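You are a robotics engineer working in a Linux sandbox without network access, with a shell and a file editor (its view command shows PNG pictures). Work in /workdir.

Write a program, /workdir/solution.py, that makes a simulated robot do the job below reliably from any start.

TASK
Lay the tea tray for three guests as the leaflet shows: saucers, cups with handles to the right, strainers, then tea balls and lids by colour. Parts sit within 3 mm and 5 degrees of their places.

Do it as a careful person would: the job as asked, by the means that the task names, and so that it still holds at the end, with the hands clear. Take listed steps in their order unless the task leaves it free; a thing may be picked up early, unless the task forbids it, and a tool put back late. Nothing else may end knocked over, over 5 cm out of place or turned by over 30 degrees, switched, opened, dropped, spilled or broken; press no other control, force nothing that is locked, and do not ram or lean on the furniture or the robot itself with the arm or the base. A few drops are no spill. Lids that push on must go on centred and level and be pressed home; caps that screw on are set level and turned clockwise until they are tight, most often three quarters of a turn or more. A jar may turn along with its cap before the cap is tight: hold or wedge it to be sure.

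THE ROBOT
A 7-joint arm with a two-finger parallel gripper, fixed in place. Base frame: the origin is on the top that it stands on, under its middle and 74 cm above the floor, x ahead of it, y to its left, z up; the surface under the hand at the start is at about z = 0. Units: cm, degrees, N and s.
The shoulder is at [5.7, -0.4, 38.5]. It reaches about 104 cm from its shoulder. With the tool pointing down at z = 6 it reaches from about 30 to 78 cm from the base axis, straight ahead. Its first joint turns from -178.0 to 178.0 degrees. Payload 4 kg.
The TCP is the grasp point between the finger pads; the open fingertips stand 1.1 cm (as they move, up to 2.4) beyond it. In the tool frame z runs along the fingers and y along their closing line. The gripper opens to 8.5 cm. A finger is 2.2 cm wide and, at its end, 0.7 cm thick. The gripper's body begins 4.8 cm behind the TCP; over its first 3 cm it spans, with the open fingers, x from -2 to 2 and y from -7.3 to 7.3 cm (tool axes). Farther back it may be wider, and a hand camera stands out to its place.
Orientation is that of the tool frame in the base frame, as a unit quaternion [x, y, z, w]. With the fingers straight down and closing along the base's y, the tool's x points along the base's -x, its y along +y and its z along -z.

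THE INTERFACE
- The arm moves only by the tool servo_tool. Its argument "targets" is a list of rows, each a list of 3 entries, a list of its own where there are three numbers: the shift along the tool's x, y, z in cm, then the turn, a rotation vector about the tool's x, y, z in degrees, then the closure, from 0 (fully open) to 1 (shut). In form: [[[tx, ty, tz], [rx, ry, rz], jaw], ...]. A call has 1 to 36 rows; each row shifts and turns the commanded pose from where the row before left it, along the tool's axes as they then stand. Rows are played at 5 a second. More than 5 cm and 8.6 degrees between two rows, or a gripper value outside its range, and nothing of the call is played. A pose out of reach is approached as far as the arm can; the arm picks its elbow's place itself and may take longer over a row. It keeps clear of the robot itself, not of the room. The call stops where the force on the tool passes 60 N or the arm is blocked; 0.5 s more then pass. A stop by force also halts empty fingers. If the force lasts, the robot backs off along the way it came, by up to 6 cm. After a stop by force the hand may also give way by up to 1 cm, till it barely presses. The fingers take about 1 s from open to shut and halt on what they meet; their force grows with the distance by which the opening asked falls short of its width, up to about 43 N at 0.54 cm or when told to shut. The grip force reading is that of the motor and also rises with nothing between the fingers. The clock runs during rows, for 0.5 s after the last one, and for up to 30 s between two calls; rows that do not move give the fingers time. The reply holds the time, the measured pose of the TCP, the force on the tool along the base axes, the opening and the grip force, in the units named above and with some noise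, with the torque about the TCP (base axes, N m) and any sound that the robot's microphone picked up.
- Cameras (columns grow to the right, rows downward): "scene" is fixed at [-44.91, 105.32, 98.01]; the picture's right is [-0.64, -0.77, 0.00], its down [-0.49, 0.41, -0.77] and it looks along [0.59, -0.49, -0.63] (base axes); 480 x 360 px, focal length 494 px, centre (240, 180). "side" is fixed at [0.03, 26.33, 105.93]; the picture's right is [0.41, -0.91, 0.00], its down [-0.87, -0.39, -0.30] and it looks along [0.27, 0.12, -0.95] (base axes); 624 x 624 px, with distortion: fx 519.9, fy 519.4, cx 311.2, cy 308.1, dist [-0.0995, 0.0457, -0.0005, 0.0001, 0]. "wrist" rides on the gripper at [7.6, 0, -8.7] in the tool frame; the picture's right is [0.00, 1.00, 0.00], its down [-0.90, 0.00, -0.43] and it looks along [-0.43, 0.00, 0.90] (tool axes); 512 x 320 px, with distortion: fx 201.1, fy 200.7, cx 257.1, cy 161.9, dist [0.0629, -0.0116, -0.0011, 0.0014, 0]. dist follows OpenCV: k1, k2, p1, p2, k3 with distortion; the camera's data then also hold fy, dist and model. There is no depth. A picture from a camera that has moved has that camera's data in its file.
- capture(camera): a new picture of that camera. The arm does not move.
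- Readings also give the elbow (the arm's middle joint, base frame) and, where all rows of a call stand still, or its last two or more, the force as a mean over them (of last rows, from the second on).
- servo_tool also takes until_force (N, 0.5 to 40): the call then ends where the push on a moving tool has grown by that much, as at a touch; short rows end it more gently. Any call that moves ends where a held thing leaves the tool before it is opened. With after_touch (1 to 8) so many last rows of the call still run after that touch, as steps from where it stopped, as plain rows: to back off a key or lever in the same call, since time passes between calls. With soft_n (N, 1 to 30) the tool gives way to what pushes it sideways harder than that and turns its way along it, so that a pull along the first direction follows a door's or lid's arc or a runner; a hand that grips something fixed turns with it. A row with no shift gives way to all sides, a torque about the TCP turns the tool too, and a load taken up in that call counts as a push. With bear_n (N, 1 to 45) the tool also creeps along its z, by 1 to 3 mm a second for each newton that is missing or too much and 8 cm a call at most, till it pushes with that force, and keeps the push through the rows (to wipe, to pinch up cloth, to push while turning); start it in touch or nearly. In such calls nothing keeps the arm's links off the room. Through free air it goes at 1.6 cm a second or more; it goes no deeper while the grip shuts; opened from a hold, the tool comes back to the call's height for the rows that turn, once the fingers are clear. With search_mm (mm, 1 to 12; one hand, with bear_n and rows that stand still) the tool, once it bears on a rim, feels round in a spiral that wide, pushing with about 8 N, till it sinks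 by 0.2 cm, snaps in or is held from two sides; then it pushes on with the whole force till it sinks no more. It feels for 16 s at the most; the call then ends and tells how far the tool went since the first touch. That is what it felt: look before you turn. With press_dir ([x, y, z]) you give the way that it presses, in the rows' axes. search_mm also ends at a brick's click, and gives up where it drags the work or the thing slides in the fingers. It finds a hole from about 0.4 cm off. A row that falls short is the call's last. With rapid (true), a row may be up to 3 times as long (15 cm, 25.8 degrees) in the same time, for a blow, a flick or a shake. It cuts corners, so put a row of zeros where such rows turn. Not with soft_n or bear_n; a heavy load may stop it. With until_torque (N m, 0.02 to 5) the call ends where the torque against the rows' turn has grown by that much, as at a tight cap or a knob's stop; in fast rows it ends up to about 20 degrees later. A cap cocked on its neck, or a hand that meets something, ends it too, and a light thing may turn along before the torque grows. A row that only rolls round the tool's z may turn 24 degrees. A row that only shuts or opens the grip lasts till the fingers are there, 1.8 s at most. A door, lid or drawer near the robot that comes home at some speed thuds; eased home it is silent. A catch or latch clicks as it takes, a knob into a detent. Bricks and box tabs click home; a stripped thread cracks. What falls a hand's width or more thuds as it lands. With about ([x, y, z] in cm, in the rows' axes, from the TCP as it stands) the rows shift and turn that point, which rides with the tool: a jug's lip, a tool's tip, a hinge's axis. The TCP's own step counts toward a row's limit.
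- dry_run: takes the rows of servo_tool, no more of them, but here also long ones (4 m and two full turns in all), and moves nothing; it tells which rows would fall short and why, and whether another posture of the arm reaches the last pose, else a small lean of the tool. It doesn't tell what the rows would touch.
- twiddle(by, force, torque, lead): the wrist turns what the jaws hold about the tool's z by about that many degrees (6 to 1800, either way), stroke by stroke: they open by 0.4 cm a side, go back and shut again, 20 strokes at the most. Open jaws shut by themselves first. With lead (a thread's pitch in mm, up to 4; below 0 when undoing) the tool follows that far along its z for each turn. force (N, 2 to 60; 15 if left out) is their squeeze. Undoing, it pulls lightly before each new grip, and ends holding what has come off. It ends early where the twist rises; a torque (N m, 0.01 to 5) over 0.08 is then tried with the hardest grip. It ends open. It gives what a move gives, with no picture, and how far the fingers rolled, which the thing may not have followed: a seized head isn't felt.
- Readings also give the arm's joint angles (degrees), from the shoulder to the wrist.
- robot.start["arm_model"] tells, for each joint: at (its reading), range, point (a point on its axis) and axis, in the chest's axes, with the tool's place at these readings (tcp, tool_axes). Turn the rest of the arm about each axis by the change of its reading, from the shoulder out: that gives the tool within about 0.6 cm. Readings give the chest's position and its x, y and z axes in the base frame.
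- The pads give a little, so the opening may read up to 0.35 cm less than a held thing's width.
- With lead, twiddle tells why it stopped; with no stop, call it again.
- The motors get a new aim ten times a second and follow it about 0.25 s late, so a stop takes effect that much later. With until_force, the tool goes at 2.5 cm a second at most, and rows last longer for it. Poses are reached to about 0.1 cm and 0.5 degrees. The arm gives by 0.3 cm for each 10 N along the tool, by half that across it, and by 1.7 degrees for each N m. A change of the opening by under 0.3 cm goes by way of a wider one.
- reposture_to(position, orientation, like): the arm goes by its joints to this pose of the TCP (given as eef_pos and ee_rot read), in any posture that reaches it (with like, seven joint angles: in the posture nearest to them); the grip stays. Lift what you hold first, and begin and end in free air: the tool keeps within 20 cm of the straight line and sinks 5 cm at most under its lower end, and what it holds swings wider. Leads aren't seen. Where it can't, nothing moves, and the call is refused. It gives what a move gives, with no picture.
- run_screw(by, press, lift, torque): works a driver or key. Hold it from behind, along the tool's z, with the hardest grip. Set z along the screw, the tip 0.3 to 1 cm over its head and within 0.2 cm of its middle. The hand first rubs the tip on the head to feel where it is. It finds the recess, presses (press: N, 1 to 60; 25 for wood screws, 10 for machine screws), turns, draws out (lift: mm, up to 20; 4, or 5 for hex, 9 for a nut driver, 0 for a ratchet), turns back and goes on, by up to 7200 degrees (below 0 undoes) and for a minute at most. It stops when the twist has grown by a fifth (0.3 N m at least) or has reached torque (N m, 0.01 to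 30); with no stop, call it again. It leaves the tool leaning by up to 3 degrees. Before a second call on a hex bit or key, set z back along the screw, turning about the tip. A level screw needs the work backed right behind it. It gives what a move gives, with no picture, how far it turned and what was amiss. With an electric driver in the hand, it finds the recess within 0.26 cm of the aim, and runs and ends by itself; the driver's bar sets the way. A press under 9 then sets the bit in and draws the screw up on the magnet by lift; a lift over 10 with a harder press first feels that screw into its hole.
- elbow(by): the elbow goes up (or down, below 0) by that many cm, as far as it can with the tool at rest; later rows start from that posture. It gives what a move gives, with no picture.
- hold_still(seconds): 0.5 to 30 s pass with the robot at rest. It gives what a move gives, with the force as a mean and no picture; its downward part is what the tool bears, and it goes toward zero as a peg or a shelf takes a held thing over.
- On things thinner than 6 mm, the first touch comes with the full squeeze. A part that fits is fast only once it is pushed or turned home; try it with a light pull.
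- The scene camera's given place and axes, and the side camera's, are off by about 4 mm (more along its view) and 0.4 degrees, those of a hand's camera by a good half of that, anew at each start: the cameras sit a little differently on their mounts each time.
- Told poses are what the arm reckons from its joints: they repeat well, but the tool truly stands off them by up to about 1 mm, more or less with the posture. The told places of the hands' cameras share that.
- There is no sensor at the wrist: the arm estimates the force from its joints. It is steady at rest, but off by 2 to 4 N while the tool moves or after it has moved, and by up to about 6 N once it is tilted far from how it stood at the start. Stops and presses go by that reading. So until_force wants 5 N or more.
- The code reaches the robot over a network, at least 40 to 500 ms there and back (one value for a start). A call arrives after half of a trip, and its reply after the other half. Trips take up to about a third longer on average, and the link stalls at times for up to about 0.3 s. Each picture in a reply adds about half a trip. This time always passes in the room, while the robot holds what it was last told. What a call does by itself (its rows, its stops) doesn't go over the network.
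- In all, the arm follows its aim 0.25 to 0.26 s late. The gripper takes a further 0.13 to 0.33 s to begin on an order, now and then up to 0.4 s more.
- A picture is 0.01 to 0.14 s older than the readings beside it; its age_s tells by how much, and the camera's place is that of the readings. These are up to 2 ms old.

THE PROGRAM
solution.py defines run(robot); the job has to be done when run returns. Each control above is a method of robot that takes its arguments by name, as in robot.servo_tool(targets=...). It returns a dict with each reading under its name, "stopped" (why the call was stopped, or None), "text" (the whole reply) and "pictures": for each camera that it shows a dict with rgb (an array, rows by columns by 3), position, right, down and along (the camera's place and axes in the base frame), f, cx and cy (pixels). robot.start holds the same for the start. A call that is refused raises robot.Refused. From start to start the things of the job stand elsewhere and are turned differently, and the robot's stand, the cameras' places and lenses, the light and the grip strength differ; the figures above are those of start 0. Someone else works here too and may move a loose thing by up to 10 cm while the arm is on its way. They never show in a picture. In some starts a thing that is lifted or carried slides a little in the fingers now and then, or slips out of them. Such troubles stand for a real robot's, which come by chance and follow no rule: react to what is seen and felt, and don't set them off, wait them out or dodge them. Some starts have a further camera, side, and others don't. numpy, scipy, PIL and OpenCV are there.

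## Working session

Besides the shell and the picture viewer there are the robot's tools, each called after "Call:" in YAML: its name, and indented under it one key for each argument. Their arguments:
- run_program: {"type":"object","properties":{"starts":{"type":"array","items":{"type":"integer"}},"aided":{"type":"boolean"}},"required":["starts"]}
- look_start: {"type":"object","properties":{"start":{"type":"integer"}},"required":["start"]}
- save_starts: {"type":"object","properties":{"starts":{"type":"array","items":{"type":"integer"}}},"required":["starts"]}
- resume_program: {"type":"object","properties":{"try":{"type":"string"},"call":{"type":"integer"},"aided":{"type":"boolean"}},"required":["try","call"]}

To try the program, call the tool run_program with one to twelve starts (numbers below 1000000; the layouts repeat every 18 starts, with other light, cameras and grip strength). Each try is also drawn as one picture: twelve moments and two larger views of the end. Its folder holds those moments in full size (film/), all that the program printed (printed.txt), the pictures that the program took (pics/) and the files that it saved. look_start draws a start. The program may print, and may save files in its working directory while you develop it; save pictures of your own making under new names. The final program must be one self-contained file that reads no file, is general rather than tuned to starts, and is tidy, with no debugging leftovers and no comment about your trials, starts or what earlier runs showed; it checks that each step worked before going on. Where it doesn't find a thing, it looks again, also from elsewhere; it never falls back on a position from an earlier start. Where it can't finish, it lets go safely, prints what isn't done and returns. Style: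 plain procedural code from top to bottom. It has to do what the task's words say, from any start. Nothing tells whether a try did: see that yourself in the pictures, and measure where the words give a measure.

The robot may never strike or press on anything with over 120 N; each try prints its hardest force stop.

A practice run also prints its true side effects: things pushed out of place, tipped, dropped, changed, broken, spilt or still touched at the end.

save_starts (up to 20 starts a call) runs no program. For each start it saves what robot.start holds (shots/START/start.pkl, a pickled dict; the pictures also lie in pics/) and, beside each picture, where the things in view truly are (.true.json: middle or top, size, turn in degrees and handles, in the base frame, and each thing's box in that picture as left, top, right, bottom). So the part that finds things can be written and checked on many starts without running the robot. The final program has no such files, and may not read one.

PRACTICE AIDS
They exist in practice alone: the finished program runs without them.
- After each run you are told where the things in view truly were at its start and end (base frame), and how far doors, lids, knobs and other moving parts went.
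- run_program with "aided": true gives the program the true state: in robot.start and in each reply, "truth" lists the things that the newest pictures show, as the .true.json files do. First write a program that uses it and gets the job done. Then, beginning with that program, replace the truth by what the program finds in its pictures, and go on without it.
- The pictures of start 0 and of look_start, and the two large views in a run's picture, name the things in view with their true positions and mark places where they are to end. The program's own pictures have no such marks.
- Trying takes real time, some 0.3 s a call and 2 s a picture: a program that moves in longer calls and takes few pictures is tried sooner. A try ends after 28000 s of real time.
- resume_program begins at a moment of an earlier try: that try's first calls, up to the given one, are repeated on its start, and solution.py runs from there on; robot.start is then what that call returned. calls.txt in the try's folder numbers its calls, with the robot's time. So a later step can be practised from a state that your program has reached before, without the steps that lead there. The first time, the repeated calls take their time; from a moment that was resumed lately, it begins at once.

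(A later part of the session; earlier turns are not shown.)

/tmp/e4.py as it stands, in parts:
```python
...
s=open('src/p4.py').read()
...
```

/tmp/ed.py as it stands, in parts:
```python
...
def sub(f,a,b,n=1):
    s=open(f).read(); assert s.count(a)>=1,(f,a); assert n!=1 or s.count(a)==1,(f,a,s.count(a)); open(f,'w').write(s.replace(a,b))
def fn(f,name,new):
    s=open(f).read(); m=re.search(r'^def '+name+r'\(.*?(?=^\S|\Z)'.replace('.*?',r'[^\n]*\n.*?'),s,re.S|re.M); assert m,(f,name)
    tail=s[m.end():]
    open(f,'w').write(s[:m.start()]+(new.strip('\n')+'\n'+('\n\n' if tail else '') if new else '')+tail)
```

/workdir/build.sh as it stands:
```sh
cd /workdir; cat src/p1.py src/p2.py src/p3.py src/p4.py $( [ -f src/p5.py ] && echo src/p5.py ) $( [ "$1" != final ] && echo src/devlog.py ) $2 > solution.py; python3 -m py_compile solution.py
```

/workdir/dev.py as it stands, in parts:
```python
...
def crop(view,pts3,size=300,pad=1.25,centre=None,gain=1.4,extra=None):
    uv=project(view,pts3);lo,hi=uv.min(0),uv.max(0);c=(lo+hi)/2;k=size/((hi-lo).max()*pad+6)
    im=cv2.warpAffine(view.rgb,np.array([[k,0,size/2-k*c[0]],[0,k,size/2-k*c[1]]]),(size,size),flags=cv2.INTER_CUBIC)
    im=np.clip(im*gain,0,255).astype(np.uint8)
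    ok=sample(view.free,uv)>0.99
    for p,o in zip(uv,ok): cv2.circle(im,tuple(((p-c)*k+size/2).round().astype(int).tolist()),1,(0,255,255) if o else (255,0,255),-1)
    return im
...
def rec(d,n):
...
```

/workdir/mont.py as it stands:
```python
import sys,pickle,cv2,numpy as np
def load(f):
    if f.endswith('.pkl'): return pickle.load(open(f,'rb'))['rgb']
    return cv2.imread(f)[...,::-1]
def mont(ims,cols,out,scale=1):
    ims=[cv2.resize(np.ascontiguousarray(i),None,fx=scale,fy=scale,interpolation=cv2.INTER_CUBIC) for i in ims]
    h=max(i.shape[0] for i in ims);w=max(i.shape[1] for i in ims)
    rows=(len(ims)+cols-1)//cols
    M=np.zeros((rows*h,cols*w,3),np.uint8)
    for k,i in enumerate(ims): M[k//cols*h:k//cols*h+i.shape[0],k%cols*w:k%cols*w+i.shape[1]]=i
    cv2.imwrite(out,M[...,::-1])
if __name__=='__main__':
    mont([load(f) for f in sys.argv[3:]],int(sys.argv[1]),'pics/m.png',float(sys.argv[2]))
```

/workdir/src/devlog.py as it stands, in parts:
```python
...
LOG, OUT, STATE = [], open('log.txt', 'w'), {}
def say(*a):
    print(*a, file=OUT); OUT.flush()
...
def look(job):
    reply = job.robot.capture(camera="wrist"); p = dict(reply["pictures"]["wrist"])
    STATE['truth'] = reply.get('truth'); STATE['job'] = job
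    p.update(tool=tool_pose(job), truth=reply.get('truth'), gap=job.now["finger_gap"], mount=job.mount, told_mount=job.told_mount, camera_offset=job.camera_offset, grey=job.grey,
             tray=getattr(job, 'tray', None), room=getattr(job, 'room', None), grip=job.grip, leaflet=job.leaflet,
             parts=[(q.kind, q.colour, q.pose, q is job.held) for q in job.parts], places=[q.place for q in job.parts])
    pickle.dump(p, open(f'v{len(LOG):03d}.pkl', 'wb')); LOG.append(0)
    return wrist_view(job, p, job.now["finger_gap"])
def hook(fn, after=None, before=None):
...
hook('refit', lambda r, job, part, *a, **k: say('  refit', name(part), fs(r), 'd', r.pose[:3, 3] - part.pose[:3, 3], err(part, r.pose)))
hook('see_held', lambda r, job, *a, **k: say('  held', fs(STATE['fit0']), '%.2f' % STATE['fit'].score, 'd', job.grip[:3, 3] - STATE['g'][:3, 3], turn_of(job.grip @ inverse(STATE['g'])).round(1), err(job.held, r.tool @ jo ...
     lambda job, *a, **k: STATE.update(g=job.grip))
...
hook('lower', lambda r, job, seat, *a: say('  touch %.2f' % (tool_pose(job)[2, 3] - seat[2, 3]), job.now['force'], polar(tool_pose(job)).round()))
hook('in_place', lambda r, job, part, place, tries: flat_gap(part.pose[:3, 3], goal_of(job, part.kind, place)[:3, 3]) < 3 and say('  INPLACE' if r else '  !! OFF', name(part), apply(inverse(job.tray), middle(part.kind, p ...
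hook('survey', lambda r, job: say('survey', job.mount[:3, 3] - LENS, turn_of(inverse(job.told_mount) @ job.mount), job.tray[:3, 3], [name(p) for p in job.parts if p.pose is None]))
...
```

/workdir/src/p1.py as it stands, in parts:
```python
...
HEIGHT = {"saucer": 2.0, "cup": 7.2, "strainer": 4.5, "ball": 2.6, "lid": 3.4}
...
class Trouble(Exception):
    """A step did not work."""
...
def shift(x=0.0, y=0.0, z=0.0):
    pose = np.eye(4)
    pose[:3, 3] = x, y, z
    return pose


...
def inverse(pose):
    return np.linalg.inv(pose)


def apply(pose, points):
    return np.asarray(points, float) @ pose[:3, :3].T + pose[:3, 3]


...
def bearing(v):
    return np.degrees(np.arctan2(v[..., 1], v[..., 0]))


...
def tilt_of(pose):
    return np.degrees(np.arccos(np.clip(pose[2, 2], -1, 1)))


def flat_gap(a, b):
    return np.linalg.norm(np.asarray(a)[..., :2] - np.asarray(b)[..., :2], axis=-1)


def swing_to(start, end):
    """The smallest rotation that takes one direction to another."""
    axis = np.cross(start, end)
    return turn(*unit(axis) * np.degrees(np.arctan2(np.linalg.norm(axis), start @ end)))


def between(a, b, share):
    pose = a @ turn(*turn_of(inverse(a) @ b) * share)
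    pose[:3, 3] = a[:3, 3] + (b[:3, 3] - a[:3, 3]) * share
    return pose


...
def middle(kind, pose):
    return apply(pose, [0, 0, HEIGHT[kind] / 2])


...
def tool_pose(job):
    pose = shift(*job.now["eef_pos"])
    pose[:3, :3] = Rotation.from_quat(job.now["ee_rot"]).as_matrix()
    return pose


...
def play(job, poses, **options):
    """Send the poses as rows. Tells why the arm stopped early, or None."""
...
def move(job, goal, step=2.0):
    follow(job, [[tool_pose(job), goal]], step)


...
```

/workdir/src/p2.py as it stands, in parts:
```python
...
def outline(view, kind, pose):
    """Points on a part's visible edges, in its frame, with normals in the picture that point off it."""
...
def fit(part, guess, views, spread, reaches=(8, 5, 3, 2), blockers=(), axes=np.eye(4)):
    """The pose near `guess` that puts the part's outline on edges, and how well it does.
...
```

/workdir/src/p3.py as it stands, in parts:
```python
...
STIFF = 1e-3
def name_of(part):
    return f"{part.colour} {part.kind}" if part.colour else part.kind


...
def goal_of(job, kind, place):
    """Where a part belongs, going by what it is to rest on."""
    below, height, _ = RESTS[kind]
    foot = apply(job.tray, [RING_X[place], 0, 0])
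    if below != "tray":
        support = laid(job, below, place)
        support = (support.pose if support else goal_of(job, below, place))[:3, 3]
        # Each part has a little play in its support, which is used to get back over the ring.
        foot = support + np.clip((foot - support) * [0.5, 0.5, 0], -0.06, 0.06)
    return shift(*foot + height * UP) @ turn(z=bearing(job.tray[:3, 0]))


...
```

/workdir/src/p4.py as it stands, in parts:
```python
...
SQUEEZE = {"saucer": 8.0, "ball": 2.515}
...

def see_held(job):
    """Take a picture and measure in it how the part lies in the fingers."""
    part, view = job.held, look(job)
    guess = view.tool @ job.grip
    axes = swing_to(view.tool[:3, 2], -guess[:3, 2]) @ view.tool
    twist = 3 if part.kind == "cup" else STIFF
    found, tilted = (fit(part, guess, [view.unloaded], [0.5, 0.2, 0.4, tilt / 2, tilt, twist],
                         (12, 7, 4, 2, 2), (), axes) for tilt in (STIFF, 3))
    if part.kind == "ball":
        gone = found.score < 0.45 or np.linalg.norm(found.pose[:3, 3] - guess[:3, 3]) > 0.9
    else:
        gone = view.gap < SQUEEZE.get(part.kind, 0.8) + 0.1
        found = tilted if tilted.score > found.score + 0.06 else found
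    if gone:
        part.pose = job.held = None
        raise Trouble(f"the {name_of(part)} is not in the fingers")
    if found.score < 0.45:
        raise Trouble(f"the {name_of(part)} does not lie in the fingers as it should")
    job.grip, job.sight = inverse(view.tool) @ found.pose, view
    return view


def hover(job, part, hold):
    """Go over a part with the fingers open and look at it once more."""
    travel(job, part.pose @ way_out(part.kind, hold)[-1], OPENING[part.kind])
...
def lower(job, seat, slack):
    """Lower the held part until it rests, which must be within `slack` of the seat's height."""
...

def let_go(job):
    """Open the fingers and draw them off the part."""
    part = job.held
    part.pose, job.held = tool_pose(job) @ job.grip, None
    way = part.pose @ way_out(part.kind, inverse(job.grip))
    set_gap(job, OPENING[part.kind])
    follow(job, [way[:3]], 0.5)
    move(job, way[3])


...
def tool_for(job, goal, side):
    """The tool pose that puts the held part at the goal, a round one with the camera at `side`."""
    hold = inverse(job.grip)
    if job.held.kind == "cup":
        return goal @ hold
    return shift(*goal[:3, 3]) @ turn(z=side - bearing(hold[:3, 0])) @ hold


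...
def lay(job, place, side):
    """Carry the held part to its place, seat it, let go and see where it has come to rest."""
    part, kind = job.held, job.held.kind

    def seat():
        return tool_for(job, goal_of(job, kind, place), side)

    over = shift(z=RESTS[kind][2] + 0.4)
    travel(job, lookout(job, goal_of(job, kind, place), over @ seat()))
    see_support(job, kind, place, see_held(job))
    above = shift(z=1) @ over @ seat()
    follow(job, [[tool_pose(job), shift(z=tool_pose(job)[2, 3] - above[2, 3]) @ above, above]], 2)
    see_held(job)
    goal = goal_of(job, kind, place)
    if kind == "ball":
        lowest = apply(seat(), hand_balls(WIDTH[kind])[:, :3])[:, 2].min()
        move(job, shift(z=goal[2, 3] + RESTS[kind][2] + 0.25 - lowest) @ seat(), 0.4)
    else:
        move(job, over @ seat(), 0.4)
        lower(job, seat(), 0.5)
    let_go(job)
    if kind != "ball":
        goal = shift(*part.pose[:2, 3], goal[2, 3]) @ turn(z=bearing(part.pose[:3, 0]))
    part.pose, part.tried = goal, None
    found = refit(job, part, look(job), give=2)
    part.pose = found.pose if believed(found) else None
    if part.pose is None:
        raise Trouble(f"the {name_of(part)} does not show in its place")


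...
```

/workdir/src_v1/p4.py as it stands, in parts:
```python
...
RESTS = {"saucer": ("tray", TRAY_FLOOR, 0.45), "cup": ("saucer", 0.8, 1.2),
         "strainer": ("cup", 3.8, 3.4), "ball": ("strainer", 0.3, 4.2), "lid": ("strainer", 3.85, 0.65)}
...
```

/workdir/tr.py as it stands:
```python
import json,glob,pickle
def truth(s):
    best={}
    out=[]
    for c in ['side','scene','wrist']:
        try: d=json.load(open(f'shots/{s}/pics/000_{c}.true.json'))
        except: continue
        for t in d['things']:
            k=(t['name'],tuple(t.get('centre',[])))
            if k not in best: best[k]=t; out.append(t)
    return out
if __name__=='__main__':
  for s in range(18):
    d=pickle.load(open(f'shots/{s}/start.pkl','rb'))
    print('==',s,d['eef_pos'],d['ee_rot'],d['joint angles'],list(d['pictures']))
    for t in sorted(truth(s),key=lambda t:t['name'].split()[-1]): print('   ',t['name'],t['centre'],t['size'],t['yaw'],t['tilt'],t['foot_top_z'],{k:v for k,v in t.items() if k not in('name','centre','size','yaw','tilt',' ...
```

Call:
resume_program:
  try: "027_start9"
  call: 129
  aided: true

```text
start 9: the program ran to its end; ended at 422 s after 70 calls; force stops 0; side effects: none; picture: runs/028_start9/film.png
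truly, at the start (base frame, cm): bamboo tea tray middle [37.8, 40.0, 2.4], turned -90.0 degrees; saucer middle [58.4, 71.9, 1.0], turned 21.0 degrees; yellow tea cup middle [32.6, 3.5, 4.5], turned -92.0 degrees; tea strainer middle [32.3, 17.5, 3.2], turned -90.0 degrees; yellow tea ball middle [21.3, 59.0, 2.4], turned -90.0 degrees; yellow cup lid middle [11.3, 52.2, 1.7], turned 71.0 degrees; saucer middle [29.3, 75.0, 1.9], turned -90.0 degrees; red tea cup middle [42.3, 16.2, 4.5], turned -90.0 degrees; tea strainer middle [22.3, 23.6, 3.2], turned 93.0 degrees; red tea ball middle [20.0, 63.3, 2.2], turned -61.0 degrees; red cup lid middle [20.9, 32.4, 2.6], turned -105.0 degrees; saucer middle [40.3, 63.5, 1.9], turned -90.0 degrees; green tea cup middle [46.0, 2.4, 4.5], turned -147.0 degrees; tea strainer middle [21.4, 6.7, 3.2], turned 39.0 degrees; green tea ball middle [32.8, 60.5, 2.2], turned 81.0 degrees; green cup lid middle [25.4, 50.1, 2.6], turned -70.0 degrees
truly, at the end (base frame, cm): bamboo tea tray middle [37.8, 40.0, 2.4], turned -90.0 degrees; saucer middle [37.6, 29.7, 2.5], turned 1.0 degrees; yellow tea cup middle [37.6, 49.3, 5.9], turned -89.0 degrees; tea strainer middle [32.3, 17.5, 3.2], turned -90.0 degrees; yellow tea ball middle [21.3, 59.0, 2.4], turned -90.0 degrees; yellow cup lid middle [11.3, 52.2, 1.7], turned 71.0 degrees; saucer middle [37.6, 40.1, 2.5], turned -161.0 degrees; red tea cup middle [37.7, 38.8, 5.9], turned -89.0 degrees; tea strainer middle [28.7, 25.8, 3.2], turned 64.0 degrees; red tea ball middle [20.0, 63.3, 2.2], turned -61.0 degrees; red cup lid middle [20.9, 32.4, 2.6], turned -105.0 degrees; saucer middle [37.6, 50.5, 2.5], turned -178.0 degrees; green tea cup middle [37.6, 28.5, 5.9], turned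 -90.0 degrees; tea strainer middle [21.4, 6.7, 3.2], turned 39.0 degrees; green tea ball middle [32.8, 60.5, 2.2], turned 81.0 degrees; green cup lid middle [25.4, 50.1, 2.6], turned -70.0 degrees
0 above[  5  -1 507] over[  4   3 401] touch[-4  2 10] rest [-5  2 10] [0.4, -1.8, 0.6]
1 above[ -3  -4 512] over[  5   3 402] near[ 0  6 58] touch[-4 12  8] rest [ 0  9 10] [1.0, -0.9, -0.3]
2 above[  1  -1 509] over[  1   0 401] near[ 7  0 55] again[-9  5 35] again[ 5  0 15] touch[-6  2  9] rest [ 6 -1  8] [0.5, 0.0, 1.6]
3 above[  5  -5 508] over[ -1   4 405] touch[-7  5  8] rest [-7  5  8] [-0.4, -0.4, 1.4]
4 above[ -4  -3 514] over[  4   5 402] near[ 4  1 60] touch[-3  3  9] rest [-4  3  9] [1.0, 0.1, 0.5]
5 above[ -5   1 498] over[  6  -3 405] near[ 4  0 42] again[-3 -2 31] again[ 0  4 23] touch[-4  5  8] rest [-5  5  8] [-0.7, -0.4, 1.5]
6 above[  2  -6 505] over[  3  -3 404] touch[-7  8  8] rest [-1  2  7] [-0.2, -0.4, 0.2]
7 above[  4  -3 507] over[  3   2 402] near[ 1  3 57] touch[-5  5  7] rest [-5  4  7] [1.4, 0.5, 0.3]
8 above[ -2   3 505] over[ -2  -3 408] near[ 0 -4 45] again[ 6  3 30] again[-4 -3 18] touch[-7 -3  7] rest [-8 -2  7] [-0.8, 1.7, 0.5]
Stopped: end.
Not done: strainer for the yellow guest, strainer for the red guest, strainer for the green guest, ball for the yellow guest, ball for the red guest, ball for the green guest, lid for the yellow guest, lid for the red guest, lid for the green guest.
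```

```bash
cd /workdir && cat > /tmp/x.py <<'E'
def experiment(job):
    part=job.held;goal=goal_of(job,'strainer',0);side=bearing(tool_pose(job)[:3,0]);see_held(job)
    seat=shift(z=5)@tool_for(job,goal,side)
    def e(): return '%+d%+d%+d'%tuple((100*(apply(inverse(job.tray),tool_pose(job)[:3,3])-apply(inverse(job.tray),seat[:3,3]))).round().astype(int))
    def raw(rows,**k):
        job.now=job.robot.servo_tool(targets=[[list(r),[0,0,0],job.jaw] for r in rows],**k);return e()
    for k in range(2):
        move(job,shift(z=2)@seat);move(job,seat,.4);s=[e()]
        for i in range(8): job.now=job.robot.hold_still(seconds=.5);s.append(e())
        print('hold',*s)
        print('zero',*[raw([(0,0,0)]) for i in range(8)])
        print('updown',*[(raw([(0,0,-.25)]*4),raw([(0,0,.25)]*4))[1] for i in range(8)])
        print('updown+0',*[(raw([(0,0,-.25)]*4),raw([(0,0,.25)]*4+[(0,0,0)]*4))[1] for i in range(8)])
        print('x.03',*[raw([(.03,0,0)]) for i in range(8)])
        print('fix',*[(play(job,[seat]),e())[1] for i in range(10)])
        print('half',*[(play(job,[between(tool_pose(job),seat,.5)]),e())[1] for i in range(10)])
    raise Trouble('end')
E
python3 resume.py 027_start9 41 /tmp/x.py
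```

```text
call 129
```

Call:
resume_program:
  try: "027_start9"
  call: 129
  aided: true

```text
start 9: the program ran to its end; ended at 472 s after 166 calls; force stops 0; side effects: none; picture: runs/029_start9/film.png
truly, at the start (base frame, cm): bamboo tea tray middle [37.8, 40.0, 2.4], turned -90.0 degrees; saucer middle [58.4, 71.9, 1.0], turned 21.0 degrees; yellow tea cup middle [32.6, 3.5, 4.5], turned -92.0 degrees; tea strainer middle [32.3, 17.5, 3.2], turned -90.0 degrees; yellow tea ball middle [21.3, 59.0, 2.4], turned -90.0 degrees; yellow cup lid middle [11.3, 52.2, 1.7], turned 71.0 degrees; saucer middle [29.3, 75.0, 1.9], turned -90.0 degrees; red tea cup middle [42.3, 16.2, 4.5], turned -90.0 degrees; tea strainer middle [22.3, 23.6, 3.2], turned 93.0 degrees; red tea ball middle [20.0, 63.3, 2.2], turned -61.0 degrees; red cup lid middle [20.9, 32.4, 2.6], turned -105.0 degrees; saucer middle [40.3, 63.5, 1.9], turned -90.0 degrees; green tea cup middle [46.0, 2.4, 4.5], turned -147.0 degrees; tea strainer middle [21.4, 6.7, 3.2], turned 39.0 degrees; green tea ball middle [32.8, 60.5, 2.2], turned 81.0 degrees; green cup lid middle [25.4, 50.1, 2.6], turned -70.0 degrees
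truly, at the end (base frame, cm): bamboo tea tray middle [37.8, 40.0, 2.4], turned -90.0 degrees; saucer middle [37.6, 29.7, 2.5], turned 1.0 degrees; yellow tea cup middle [37.7, 49.3, 5.9], turned -90.0 degrees; tea strainer middle [32.3, 17.5, 3.2], turned -90.0 degrees; yellow tea ball middle [21.3, 59.0, 2.4], turned -90.0 degrees; yellow cup lid middle [11.3, 52.2, 1.7], turned 71.0 degrees; saucer middle [37.6, 40.1, 2.5], turned -161.0 degrees; red tea cup middle [37.7, 38.8, 5.9], turned -89.0 degrees; tea strainer middle [39.8, 9.2, 3.2], turned 50.0 degrees; red tea ball middle [20.0, 63.3, 2.2], turned -61.0 degrees; red cup lid middle [20.9, 32.4, 2.6], turned -105.0 degrees; saucer middle [37.6, 50.5, 2.5], turned -178.0 degrees; green tea cup middle [37.6, 28.5, 5.9], turned -90.0 degrees; tea strainer middle [21.4, 6.7, 3.2], turned 39.0 degrees; green tea ball middle [32.8, 60.5, 2.2], turned 81.0 degrees; green cup lid middle [25.4, 50.1, 2.6], turned -70.0 degrees
hold +0-3-4 +0-2-3 +0-2-3 +0-2-3 +0-2-3 +0-2-3 +0-2-3 +0-2-3 +0-2-3
zero +0-2-3 +0-2-3 +0-2-3 +0-2-3 +0-2-3 +0-2-3 +0-2-3 +0-2-3
updown -8-5-11 -4-4-8 +0-2-15 -3-5-8 -5-3-11 -1-5-9 -1-5-5 -5-3-8
updown+0 -4-4-8 -2-4-3 -4-7-2 -2-7-1 +1-6-4 -6-3-3 -2-5-7 -2-3-6
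x.03 -2-3-5 -2-3-5 -2-3-5 -18+1-10 -19+2-7 -18+2-8 -19+2-8 -22+11-8
fix -4-3+3 +7+4+0 -4-2-5 +1-1+7 +1-1+3 +4-1-4 -6+2+2 +3+8-7 -1-8+1 +0-3+1
half +0-1+5 +1+0+4 +1+1+1 -3-5-10 +1+1+0 +1+1-3 +1+1-2 +1+1-2 +1+1-2 +1+1-2
hold -2+4+8 -2+4+9 -2+4+9 -2+4+9 -2+4+9 -2+4+9 -2+4+9 -2+4+9 -2+4+9
zero -2+4+9 -2+4+9 -2+4+9 -2+4+9 -2+4+9 -2+4+9 -2+4+9 -2+4+9
updown -5+5+4 -6+4-2 -6+4+2 -6+6+3 -3+3+4 -8+7+6 -7+3+8 -7+3+6
updown+0 -7+2+12 -7+3+11 -8+1+7 -8+4+7 -7+2+7 -8+5+8 -12+6+9 -4+1+10
x.03 -11+10+6 -11+10+7 -12+9+7 -19+3+6 -23+14+3 -23+14+4 -23+14+4 -23+14+4
fix -5-1+3 +4+4+5 -5+1-10 +0+4+5 +1-1+0 +1-2-2 +2+0+0 +2+1+1 +2+0-1 -2-2-4
half -2-1-1 -2-1-2 -4-1+7 -4-1+6 +6+4-6 -4-1+2 -2+1-2 +7+5-3 -4-1-2 -3-1-2
Stopped: end.
Not done: strainer for the yellow guest, strainer for the red guest, strainer for the green guest, ball for the yellow guest, ball for the red guest, ball for the green guest, lid for the yellow guest, lid for the red guest, lid for the green guest.
```

```bash
cd /workdir && cat > /tmp/e1.py <<'E'
exec(open('/tmp/ed.py').read())
sub('src/p4.py','''def let_go(job):''','''def centre(job, aim):
    """Nudge the held part until it is right over its place; the joints stick and slip a little."""
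    spot = middle(job.held.kind, aim @ job.grip)
    for _ in range(8):
        if flat_gap(middle(job.held.kind, tool_pose(job) @ job.grip), spot) < 0.035:
            break
        if play(job, [aim], until_force=6):
            break
    if not job.held:
        raise Trouble("the part has left the fingers")


def let_go(job):''')
sub('src/p4.py','''        move(job, shift(z=goal[2, 3] + RESTS[kind][2] + 0.25 - lowest) @ seat(), 0.4)
    else:
        move(job, over @ seat(), 0.4)
        lower(job, seat(), 0.5)
''','''        aim = shift(z=goal[2, 3] + RESTS[kind][2] + 0.25 - lowest) @ seat()
        move(job, aim, 0.4)
    else:
        move(job, over @ seat(), 0.4)
        lower(job, seat(), 0.5)
        aim = shift(z=tool_pose(job)[2, 3] - seat()[2, 3] + 0.08) @ seat()
    centre(job, aim)
''')
sub('src/p4.py','''    found, tilted = (fit(part, guess, [view.unloaded], [0.5, 0.2, 0.4, tilt / 2, tilt, twist],''','''    sink = 0.02 if part.kind == "ball" else 0.4  # in the fingers' shade a ball looks small, so far
    found, tilted = (fit(part, guess, [view.unloaded], [0.5, 0.2, sink, tilt / 2, tilt, twist],''')
sub('src/p3.py','np.clip((foot - support) * [0.5, 0.5, 0], -0.06, 0.06)','np.clip((foot - support) * [1, 1, 0], -play, play)')
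sub('src/p3.py','''        foot = support +''','''        play = 0.2 if kind == "ball" else 0.07
        foot = support +''')
sub('src/p3.py','play = 0.2','slack = 0.2');sub('src/p3.py','-play, play','-slack, slack')
sub('src/devlog.py',"hook('in_place'","hook('centre', lambda r, job, aim: say('  centre', middle(job.held.kind, tool_pose(job) @ job.grip) - middle(job.held.kind, aim @ job.grip), round(job.now['time'] - STATE['t']), job.now['stopped'] or ''), lambda job, aim: STATE.update(t=job.now['time']))\nhook('in_place'")
E
python3 /tmp/e1.py; sh build.sh dev; sed -n '/^== /,$p' <(sh lg.sh 027_start14) | grep -B6 -A3 "no clear way" | cut -c1-160; grep -B8 "OFF  strainer \[-0.04" runs/027_start9/log.txt | cut -c1-160
```

```text
== runs/027_start14
survey [-0.27 0.13 -0.23] [-0.01 0.04 -0.16] [37.53 29.99 0.9 ] []
HOVER saucer [29.3 64.9 0.9] polar [70. 67. 3. 2. 0. -0.] t 103.8
!! travel: there is no clear way for the hand
 review lost [] v14 
 found [] v14
HOVER saucer [29.3 64.9 0.9] polar [70. 67. 3. 2. 0. -0.] t 124.6
  refit  strainer v49 s0.93/1.00 d [ 0.03 -0.02  0.  ] err [ 0.01  0.03 -0.05] tilt 0.0/0
  held v50 s0.86/1.00 0.88 d [-0.08  0.04  0.02] [-0. -0. -0.] err [-0.02 -0.02 -0.  ] tilt 0.4/0 gap 5.71 27.8
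  held v51 s0.77/1.00 0.80 d [-0.09  0.01  0.35] [-0.  0.  0.] err [-0.27  0.22 -0.22] tilt 0.4/0 gap 5.71 27.4
  refit green cup v51 s0.89/0.91 d [-0.    0.04  0.01] err [-0.02  0.12  0.02] tilt 0.0/0 yaw 0.0
  INPLACE green cup [-0.13 -0.04] tilt 0.0 yaw 0.0
  held v52 s0.69/1.00 0.69 d [-0.08  0.04  0.13] [-0.  0.  0.] err [-0.4   0.22 -0.3 ] tilt 0.4/0 gap 5.71 27.5
  touch -0.35 [-0.2, -0.5, -0.2] [ 42.  44.  12. -78.  24.   5.]
  refit  strainer v53 s0.83/1.00 d [ 0.25 -0.18 -0.02] err [-0.13  0.07  0.  ] tilt 0.8/0
  !! OFF  strainer [-0.04  0.25] tilt 0.8 
```

```bash
cd /workdir && cat > t30.py <<'E'
exec(open('dev.py').read())
ims=[]
for n in (50,51,52,40):
    job,v=rec('runs/027_start9',n);part=job.held;guess=v.tool@job.grip;axes=swing_to(v.tool[:3,2],-guess[:3,2])@v.tool
    for reaches in ((12,7,4,2,2),(4,2,2)):
        f=fit(part,guess,[v.unloaded],[.5,.2,.4,STIFF,STIFF,STIFF],reaches,(),axes);print(n,reaches,round(f.score,2),f.pose[:3,3]-guess[:3,3])
        if n in(51,40): ims.append(crop(v.unloaded,apply(f.pose,outline(v,'strainer',f.pose)[0]),520,1.1))
mont(ims,2,'pics/m.png')
E
python3 t30.py
```

```text
50 (12, 7, 4, 2, 2) 0.86 [-0.06 -0.07  0.01]
50 (4, 2, 2) 0.86 [-0.03 -0.06  0.02]
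51 (12, 7, 4, 2, 2) 0.77 [-0.19  0.13 -0.28]
51 (4, 2, 2) 0.78 [-0.11  0.08 -0.19]
52 (12, 7, 4, 2, 2) 0.69 [-0.12  0.04 -0.09]
52 (4, 2, 2) 0.79 [ 0.06 -0.02  0.04]
40 (12, 7, 4, 2, 2) 0.85 [ 0.    0.01 -0.26]
40 (4, 2, 2) 0.85 [-0.01 -0.02 -0.29]
```

View /workdir/pics/m.png

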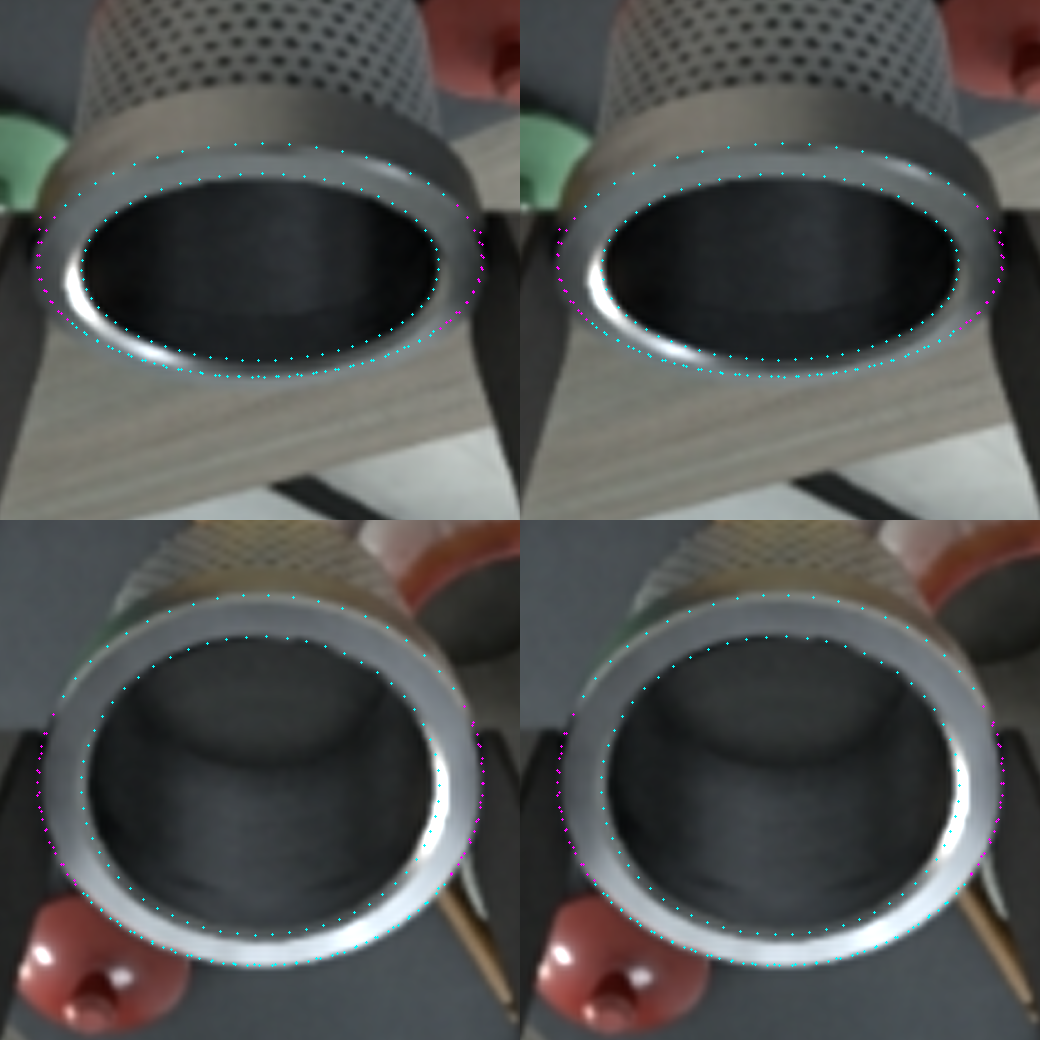

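```bash
cd /workdir && cat > t31.py <<'E'
exec(open('dev.py').read())
R={}
for d in sorted(sum([glob.glob('runs/%s*'%a) for a in sys.argv[1:]],[])):
    grips=None
    for n in range(8,len(glob.glob(d+'/v*.pkl'))):
        p=pickle.load(open(f'{d}/v{n:03d}.pkl','rb'))
        if not any(h for k,c,q,h in p['parts']): grips=None;continue
        job,v=rec(d,n);part=job.held
        if grips is None: grips=[job.grip,job.grip]
        ts=[t for t in p['truth'] if t['name'].endswith(part.kind)]
        if not ts or tilt_of(part.pose)>10: continue
        t=min(ts,key=lambda t:np.linalg.norm(middle(part.kind,part.pose)-t['centre']));row=[]
        if np.linalg.norm(middle(part.kind,part.pose)-t['centre'])>2.5: continue
        tw=3 if part.kind=='cup' else STIFF
        for m in (0,1):
            guess=v.tool@grips[m];axes=swing_to(v.tool[:3,2],-guess[:3,2])@v.tool
            H=[(.5,STIFF)] if m==0 else [(.01,STIFF),(.5,STIFF)]
            fs=[fit(part,guess,[v.unloaded],[x,.2,.4,tl/2,tl,tw],(12,7,4,2,2),(),axes) for x,tl in H]
            k=int(np.argmax([f.score-.06*i for i,f in enumerate(fs)]));f=fs[k];grips[m]=inverse(v.tool)@f.pose
            row+=[*100*axes[:3,:3].T@(apply(f.pose,[1.25*(part.kind=='cup'),0,HEIGHT[part.kind]/2])-t['centre']),100*f.score]
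        R.setdefault(part.kind,[]).append(row+[100*k])
        if max(abs(row[0]),abs(row[4]))>22: print(d,n,part.kind,np.array(row).round(),k)
for k in R: A=np.array(R[k]);print(k,len(A),A.mean(0).round(),A.std(0).round())
E
python3 t31.py 027 022
```

```text
runs/022_start2 73 ball [-24.  -2.  16.  94. -12.  -2.  -2.  91.] 0
runs/027_start1 25 cup [-21.   2. -13.  89. -26.   4.  -9.  88.] 0
runs/027_start1 30 cup [-21.   4.  -3.  87. -24.   4.   0.  85.] 0
runs/027_start1 36 cup [-16.  -1. -10.  90. -23.   0.  -4.  85.] 0
runs/027_start1 37 cup [-16.   1.  -9.  89. -22.   2.  -4.  85.] 0
runs/027_start1 65 ball [-23.  -5.  13.  97.  -9.  -5.  -7.  93.] 0
runs/027_start14 58 strainer [-59.  20.  45.  71.  -7.  16.   4.  84.] 0
runs/027_start14 59 strainer [-113.   38.   77.   65.   -6.   12.    2.   82.] 0
runs/027_start14 62 strainer [-22.   2.  14.  81.  -4.   3.   2.  79.] 0
runs/027_start14 69 ball [-23.  -1.  14.  97. -12.  -1.  -2.  95.] 0
runs/027_start9 51 strainer [-35.  -2.  23.  77.  -5.  -3.   4.  73.] 0
runs/027_start9 52 strainer [-45.   5.  31.  69.  -3.  -1.   2.  75.] 0
saucer 69 [-3.  1. -6. 98. -3.  1. -6. 98.  9.] [ 5.  6.  4.  2.  5.  6.  4.  2. 28.]
cup 70 [-8. -0. -4. 88. -9.  0. -3. 87.  1.] [ 5.  6.  4.  4.  7.  6.  4.  4. 12.]
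strainer 72 [-5.  2. -2. 87.  2.  1. -7. 86.  0.] [18.  7. 13.  5.  7.  6.  5.  4.  0.]
ball 73 [-11.   0.   7.  93.  -1.   0.  -7.  91.   1.] [ 7.  6.  7.  6.  7.  5.  7.  6. 12.]
lid 66 [-0.  0. -3. 95.  1.  0. -4. 94.  2.] [ 5.  5.  5.  2.  6.  5.  6.  2. 12.]
```

```bash
cd /workdir && cat > /tmp/e1.py <<'E'
exec(open('/tmp/ed.py').read())
fn('src/p4.py','see_held','''def see_held(job):
    """Take a picture and measure in it how the part lies in the fingers.

    It may have slid down, or also forward, or also have swung; the plainest fit that serves wins.
    """
    part, view = job.held, look(job)
    guess = view.tool @ job.grip
    axes = swing_to(view.tool[:3, 2], -guess[:3, 2]) @ view.tool
    twist = 3 if part.kind == "cup" else STIFF
    fits = [fit(part, guess, [view.unloaded], [forward, 0.2, 0.4, swing / 2, swing, twist],
                (12, 7, 4, 2, 2), (), axes) for forward, swing in ((0.01, STIFF), (0.5, STIFF), (0.5, 3))]
    found = fits[np.argmax([found.score - 0.06 * rank for rank, found in enumerate(fits)])]
    if part.kind == "ball":
        gone = found.score < 0.45 or np.linalg.norm(found.pose[:3, 3] - guess[:3, 3]) > 0.9
    else:
        gone = view.gap < SQUEEZE.get(part.kind, 0.8) + 0.1
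    if gone:
        part.pose = job.held = None
        raise Trouble(f"the {name_of(part)} is not in the fingers")
    if found.score < 0.45:
        raise Trouble(f"the {name_of(part)} does not lie in the fingers as it should")
    job.grip, job.sight = inverse(view.tool) @ found.pose, view
    return view
''')
sub('src/devlog.py',"fs(STATE['fit0']), '%.2f' % STATE['fit'].score,","f'v{len(LOG) - 1}', *['%.2f' % f.score for _, f in STATE['fits'][-3:]],")
E
python3 /tmp/e1.py; sh build.sh dev
```

```text
(no output)
```

Call:
run_program:
  starts: [0,4,6,8]
  aided: true

```text
start 0: the program ran to its end; ended at 755 s after 372 calls; force stops 0; side effects: none; picture: runs/030_start0/film.png
truly, at the start (base frame, cm): bamboo tea tray middle [37.8, 40.0, 2.4], turned -90.0 degrees; saucer middle [41.8, 75.0, 1.9], turned -90.0 degrees; yellow tea cup middle [31.2, 2.2, 4.5], turned -109.0 degrees; tea strainer middle [29.7, 17.8, 3.2], turned -173.0 degrees; yellow tea ball middle [17.1, 61.4, 2.2], turned -47.0 degrees; yellow cup lid middle [13.5, 39.0, 1.8], turned -24.0 degrees; saucer middle [29.3, 75.0, 1.9], turned -90.0 degrees; red tea cup middle [42.3, 16.2, 4.5], turned -90.0 degrees; tea strainer middle [22.3, 19.0, 3.2], turned -90.0 degrees; red tea ball middle [22.4, 63.3, 2.2], turned 118.0 degrees; red cup lid middle [26.3, 27.2, 2.6], turned -88.0 degrees; saucer middle [40.3, 63.5, 1.9], turned -90.0 degrees; green tea cup middle [55.8, 11.8, 3.6], turned 30.0 degrees; tea strainer middle [21.3, 9.5, 3.2], turned -90.0 degrees; green tea ball middle [29.5, 67.6, 2.2], turned -74.0 degrees; green cup lid middle [22.8, 50.0, 2.6], turned -90.0 degrees
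truly, at the end (base frame, cm): bamboo tea tray middle [37.9, 40.0, 2.4], turned -90.0 degrees; saucer middle [37.7, 29.7, 2.5], turned -161.0 degrees; yellow tea cup middle [37.6, 49.3, 5.9], turned -89.0 degrees; tea strainer middle [37.4, 50.5, 8.1], turned -131.0 degrees; yellow tea ball middle [37.5, 50.5, 7.6], turned -68.0 degrees; yellow cup lid middle [37.5, 50.5, 11.4], turned -44.0 degrees; saucer middle [37.7, 40.1, 2.5], turned -158.0 degrees; red tea cup middle [37.7, 38.8, 5.9], turned -88.0 degrees; tea strainer middle [37.5, 40.1, 8.1], turned -90.0 degrees; red tea ball middle [37.5, 40.2, 7.6], turned 96.0 degrees; red cup lid middle [37.4, 40.2, 11.4], turned -86.0 degrees; saucer middle [37.6, 50.6, 2.5], turned -156.0 degrees; green tea cup middle [37.7, 28.5, 5.9], turned -90.0 degrees; tea strainer middle [37.6, 29.8, 8.1], turned -71.0 degrees; green tea ball middle [37.5, 29.8, 7.6], turned -102.0 degrees; green cup lid middle [37.5, 29.7, 11.4], turned -120.0 degrees
Looking again: stopped in row 10: the held thing left the tool; the commanded pose is now the measured one.
The tray is laid.

start 4: the program ran to its end; ended at 578 s after 344 calls; force stops 0; side effects: none; picture: runs/030_start4/film.png
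truly, at the start (base frame, cm): bamboo tea tray middle [35.6, 42.4, 2.4], turned -89.0 degrees; saucer middle [38.8, 77.5, 1.9], turned -89.0 degrees; yellow tea cup middle [29.4, 2.4, 4.5], turned -78.0 degrees; tea strainer middle [30.7, 19.7, 3.2], turned -89.0 degrees; yellow tea ball middle [15.5, 60.8, 2.2], turned 160.0 degrees; yellow cup lid middle [17.5, 43.6, 2.6], turned 176.0 degrees; saucer middle [26.3, 77.1, 1.9], turned -89.0 degrees; red tea cup middle [40.7, 18.7, 4.5], turned -89.0 degrees; tea strainer middle [20.7, 21.0, 3.2], turned -89.0 degrees; red tea ball middle [16.5, 65.7, 2.2], turned 22.0 degrees; red cup lid middle [15.3, 35.3, 2.6], turned -86.0 degrees; saucer middle [37.6, 65.9, 1.9], turned -89.0 degrees; green tea cup middle [46.4, 6.3, 4.5], turned 19.0 degrees; tea strainer middle [19.9, 11.5, 3.2], turned -89.0 degrees; green tea ball middle [26.2, 69.4, 2.2], turned 0.0 degrees; green cup lid middle [21.6, 53.6, 2.6], turned 114.0 degrees
truly, at the end (base frame, cm): bamboo tea tray middle [35.7, 42.4, 2.4], turned -88.0 degrees; saucer middle [35.8, 32.0, 2.5], turned -156.0 degrees; yellow tea cup middle [35.3, 51.4, 5.9], turned -88.0 degrees; tea strainer middle [35.2, 52.8, 8.1], turned -68.0 degrees; yellow tea ball middle [35.3, 53.0, 7.6], turned 140.0 degrees; yellow cup lid middle [35.2, 52.8, 11.4], turned -150.0 degrees; saucer middle [35.5, 42.4, 2.5], turned -167.0 degrees; red tea cup middle [35.6, 41.2, 5.9], turned -87.0 degrees; tea strainer middle [35.5, 42.4, 8.1], turned -81.0 degrees; red tea ball middle [35.4, 42.5, 7.6], turned -2.0 degrees; red cup lid middle [35.5, 42.4, 11.4], turned -107.0 degrees; saucer middle [35.2, 52.8, 2.5], turned -157.0 degrees; green tea cup middle [35.9, 30.8, 5.9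], turned -87.0 degrees; tea strainer middle [35.8, 32.0, 8.1], turned -61.0 degrees; green tea ball middle [35.8, 32.0, 7.6], turned -15.0 degrees; green cup lid middle [35.7, 31.9, 11.4], turned 91.0 degrees
Looking again: the yellow lid is not where it was.
Looking again: stopped in row 11: the held thing left the tool; the commanded pose is now the measured one.
The tray is laid.

start 6: the program ran to its end; ended at 539 s after 305 calls; force stops 0; side effects: none; picture: runs/030_start6/film.png
truly, at the start (base frame, cm): bamboo tea tray middle [37.8, 30.0, 2.4], turned -90.0 degrees; saucer middle [41.8, 65.0, 1.9], turned -90.0 degrees; yellow tea cup middle [33.9, -5.9, 4.5], turned -106.0 degrees; tea strainer middle [32.3, 7.5, 3.2], turned -90.0 degrees; yellow tea ball middle [12.0, 43.7, 1.3], turned -91.0 degrees; yellow cup lid middle [12.8, 28.1, 1.7], turned -148.0 degrees; saucer middle [29.3, 65.0, 1.9], turned -90.0 degrees; red tea cup middle [42.3, 6.2, 4.5], turned -90.0 degrees; tea strainer middle [22.3, 9.0, 3.2], turned -90.0 degrees; red tea ball middle [15.9, 57.9, 2.2], turned -163.0 degrees; red cup lid middle [26.6, 20.3, 2.6], turned -145.0 degrees; saucer middle [40.3, 53.5, 1.9], turned -90.0 degrees; green tea cup middle [53.6, -1.1, 3.6], turned -115.0 degrees; tea strainer middle [20.7, 0.6, 3.2], turned -179.0 degrees; green tea ball middle [28.3, 53.5, 2.4], turned -90.0 degrees; green cup lid middle [26.5, 35.5, 2.6], turned -105.0 degrees
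truly, at the end (base frame, cm): bamboo tea tray middle [37.8, 30.0, 2.4], turned -90.0 degrees; saucer middle [37.6, 19.6, 2.5], turned -156.0 degrees; yellow tea cup middle [37.7, 39.2, 5.9], turned -90.0 degrees; tea strainer middle [37.6, 40.4, 8.1], turned -78.0 degrees; yellow tea ball middle [37.6, 40.5, 7.6], turned -123.0 degrees; yellow cup lid middle [37.6, 40.5, 11.4], turned -172.0 degrees; saucer middle [37.6, 40.4, 2.5], turned -160.0 degrees; red tea cup middle [37.7, 28.7, 5.9], turned -89.0 degrees; tea strainer middle [37.6, 30.0, 8.1], turned -34.0 degrees; red tea ball middle [37.6, 30.1, 7.6], turned 162.0 degrees; red cup lid middle [37.7, 30.0, 11.4], turned -147.0 degrees; saucer middle [37.6, 30.0, 2.5], turned -158.0 degrees; green tea cup middle [37.6, 18.3, 5.9], turned -89.0 degrees; tea strainer middle [37.6, 19.6, 8.1], turned -155.0 degrees; green tea ball middle [37.6, 19.7, 7.6], turned -126.0 degrees; green cup lid middle [37.6, 19.6, 11.4], turned -133.0 degrees
The tray is laid.

start 8: the program ran to its end; ended at 540 s after 322 calls; force stops 0; side effects: none; picture: runs/030_start8/film.png
truly, at the start (base frame, cm): bamboo tea tray middle [55.0, 1.6, 2.4], turned -135.0 degrees; saucer middle [82.6, 23.5, 1.9], turned -135.0 degrees; yellow tea cup middle [23.3, -24.4, 4.5], turned -141.0 degrees; tea strainer middle [35.2, -10.5, 3.2], turned -135.0 degrees; yellow tea ball middle [51.8, 32.3, 1.3], turned -144.0 degrees; yellow cup lid middle [46.5, 10.6, 2.6], turned -69.0 degrees; saucer middle [73.8, 32.3, 1.9], turned -135.0 degrees; red tea cup middle [42.4, -18.3, 4.5], turned -168.0 degrees; tea strainer middle [31.9, -1.6, 3.2], turned -43.0 degrees; red tea ball middle [57.6, 34.5, 2.2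], turned 97.0 degrees; red cup lid middle [31.8, 12.1, 2.2], turned -166.0 degrees; saucer middle [73.4, 16.4, 1.9], turned -135.0 degrees; green tea cup middle [36.0, -29.4, 4.5], turned -80.0 degrees; tea strainer middle [25.7, -9.7, 3.2], turned 133.0 degrees; green tea ball middle [68.7, 24.7, 2.2], turned 29.0 degrees; green cup lid middle [54.0, 21.1, 2.6], turned -1.0 degrees
truly, at the end (base frame, cm): bamboo tea tray middle [55.0, 1.6, 2.4], turned -135.0 degrees; saucer middle [47.5, -5.6, 2.5], turned 160.0 degrees; yellow tea cup middle [61.4, 8.2, 5.9], turned -134.0 degrees; tea strainer middle [62.3, 9.1, 8.1], turned -112.0 degrees; yellow tea ball middle [62.4, 9.1, 7.6], turned -96.0 degrees; yellow cup lid middle [62.2, 9.1, 11.4], turned -76.0 degrees; saucer middle [54.9, 1.7, 2.5], turned 157.0 degrees; red tea cup middle [54.0, 0.8, 5.9], turned -133.0 degrees; tea strainer middle [54.9, 1.8, 8.1], turned -34.0 degrees; red tea ball middle [55.0, 1.7, 7.6], turned 69.0 degrees; red cup lid middle [54.9, 1.8, 11.4], turned 169.0 degrees; saucer middle [62.3, 9.1, 2.5], turned 161.0 degrees; green tea cup middle [46.7, -6.6, 5.9], turned -135.0 degrees; tea strainer middle [47.6, -5.6, 8.1], turned 127.0 degrees; green tea ball middle [47.6, -5.7, 7.6], turned 1.0 degrees; green cup lid middle [47.6, -5.7, 11.4], turned -33.0 degrees
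The tray is laid.
```

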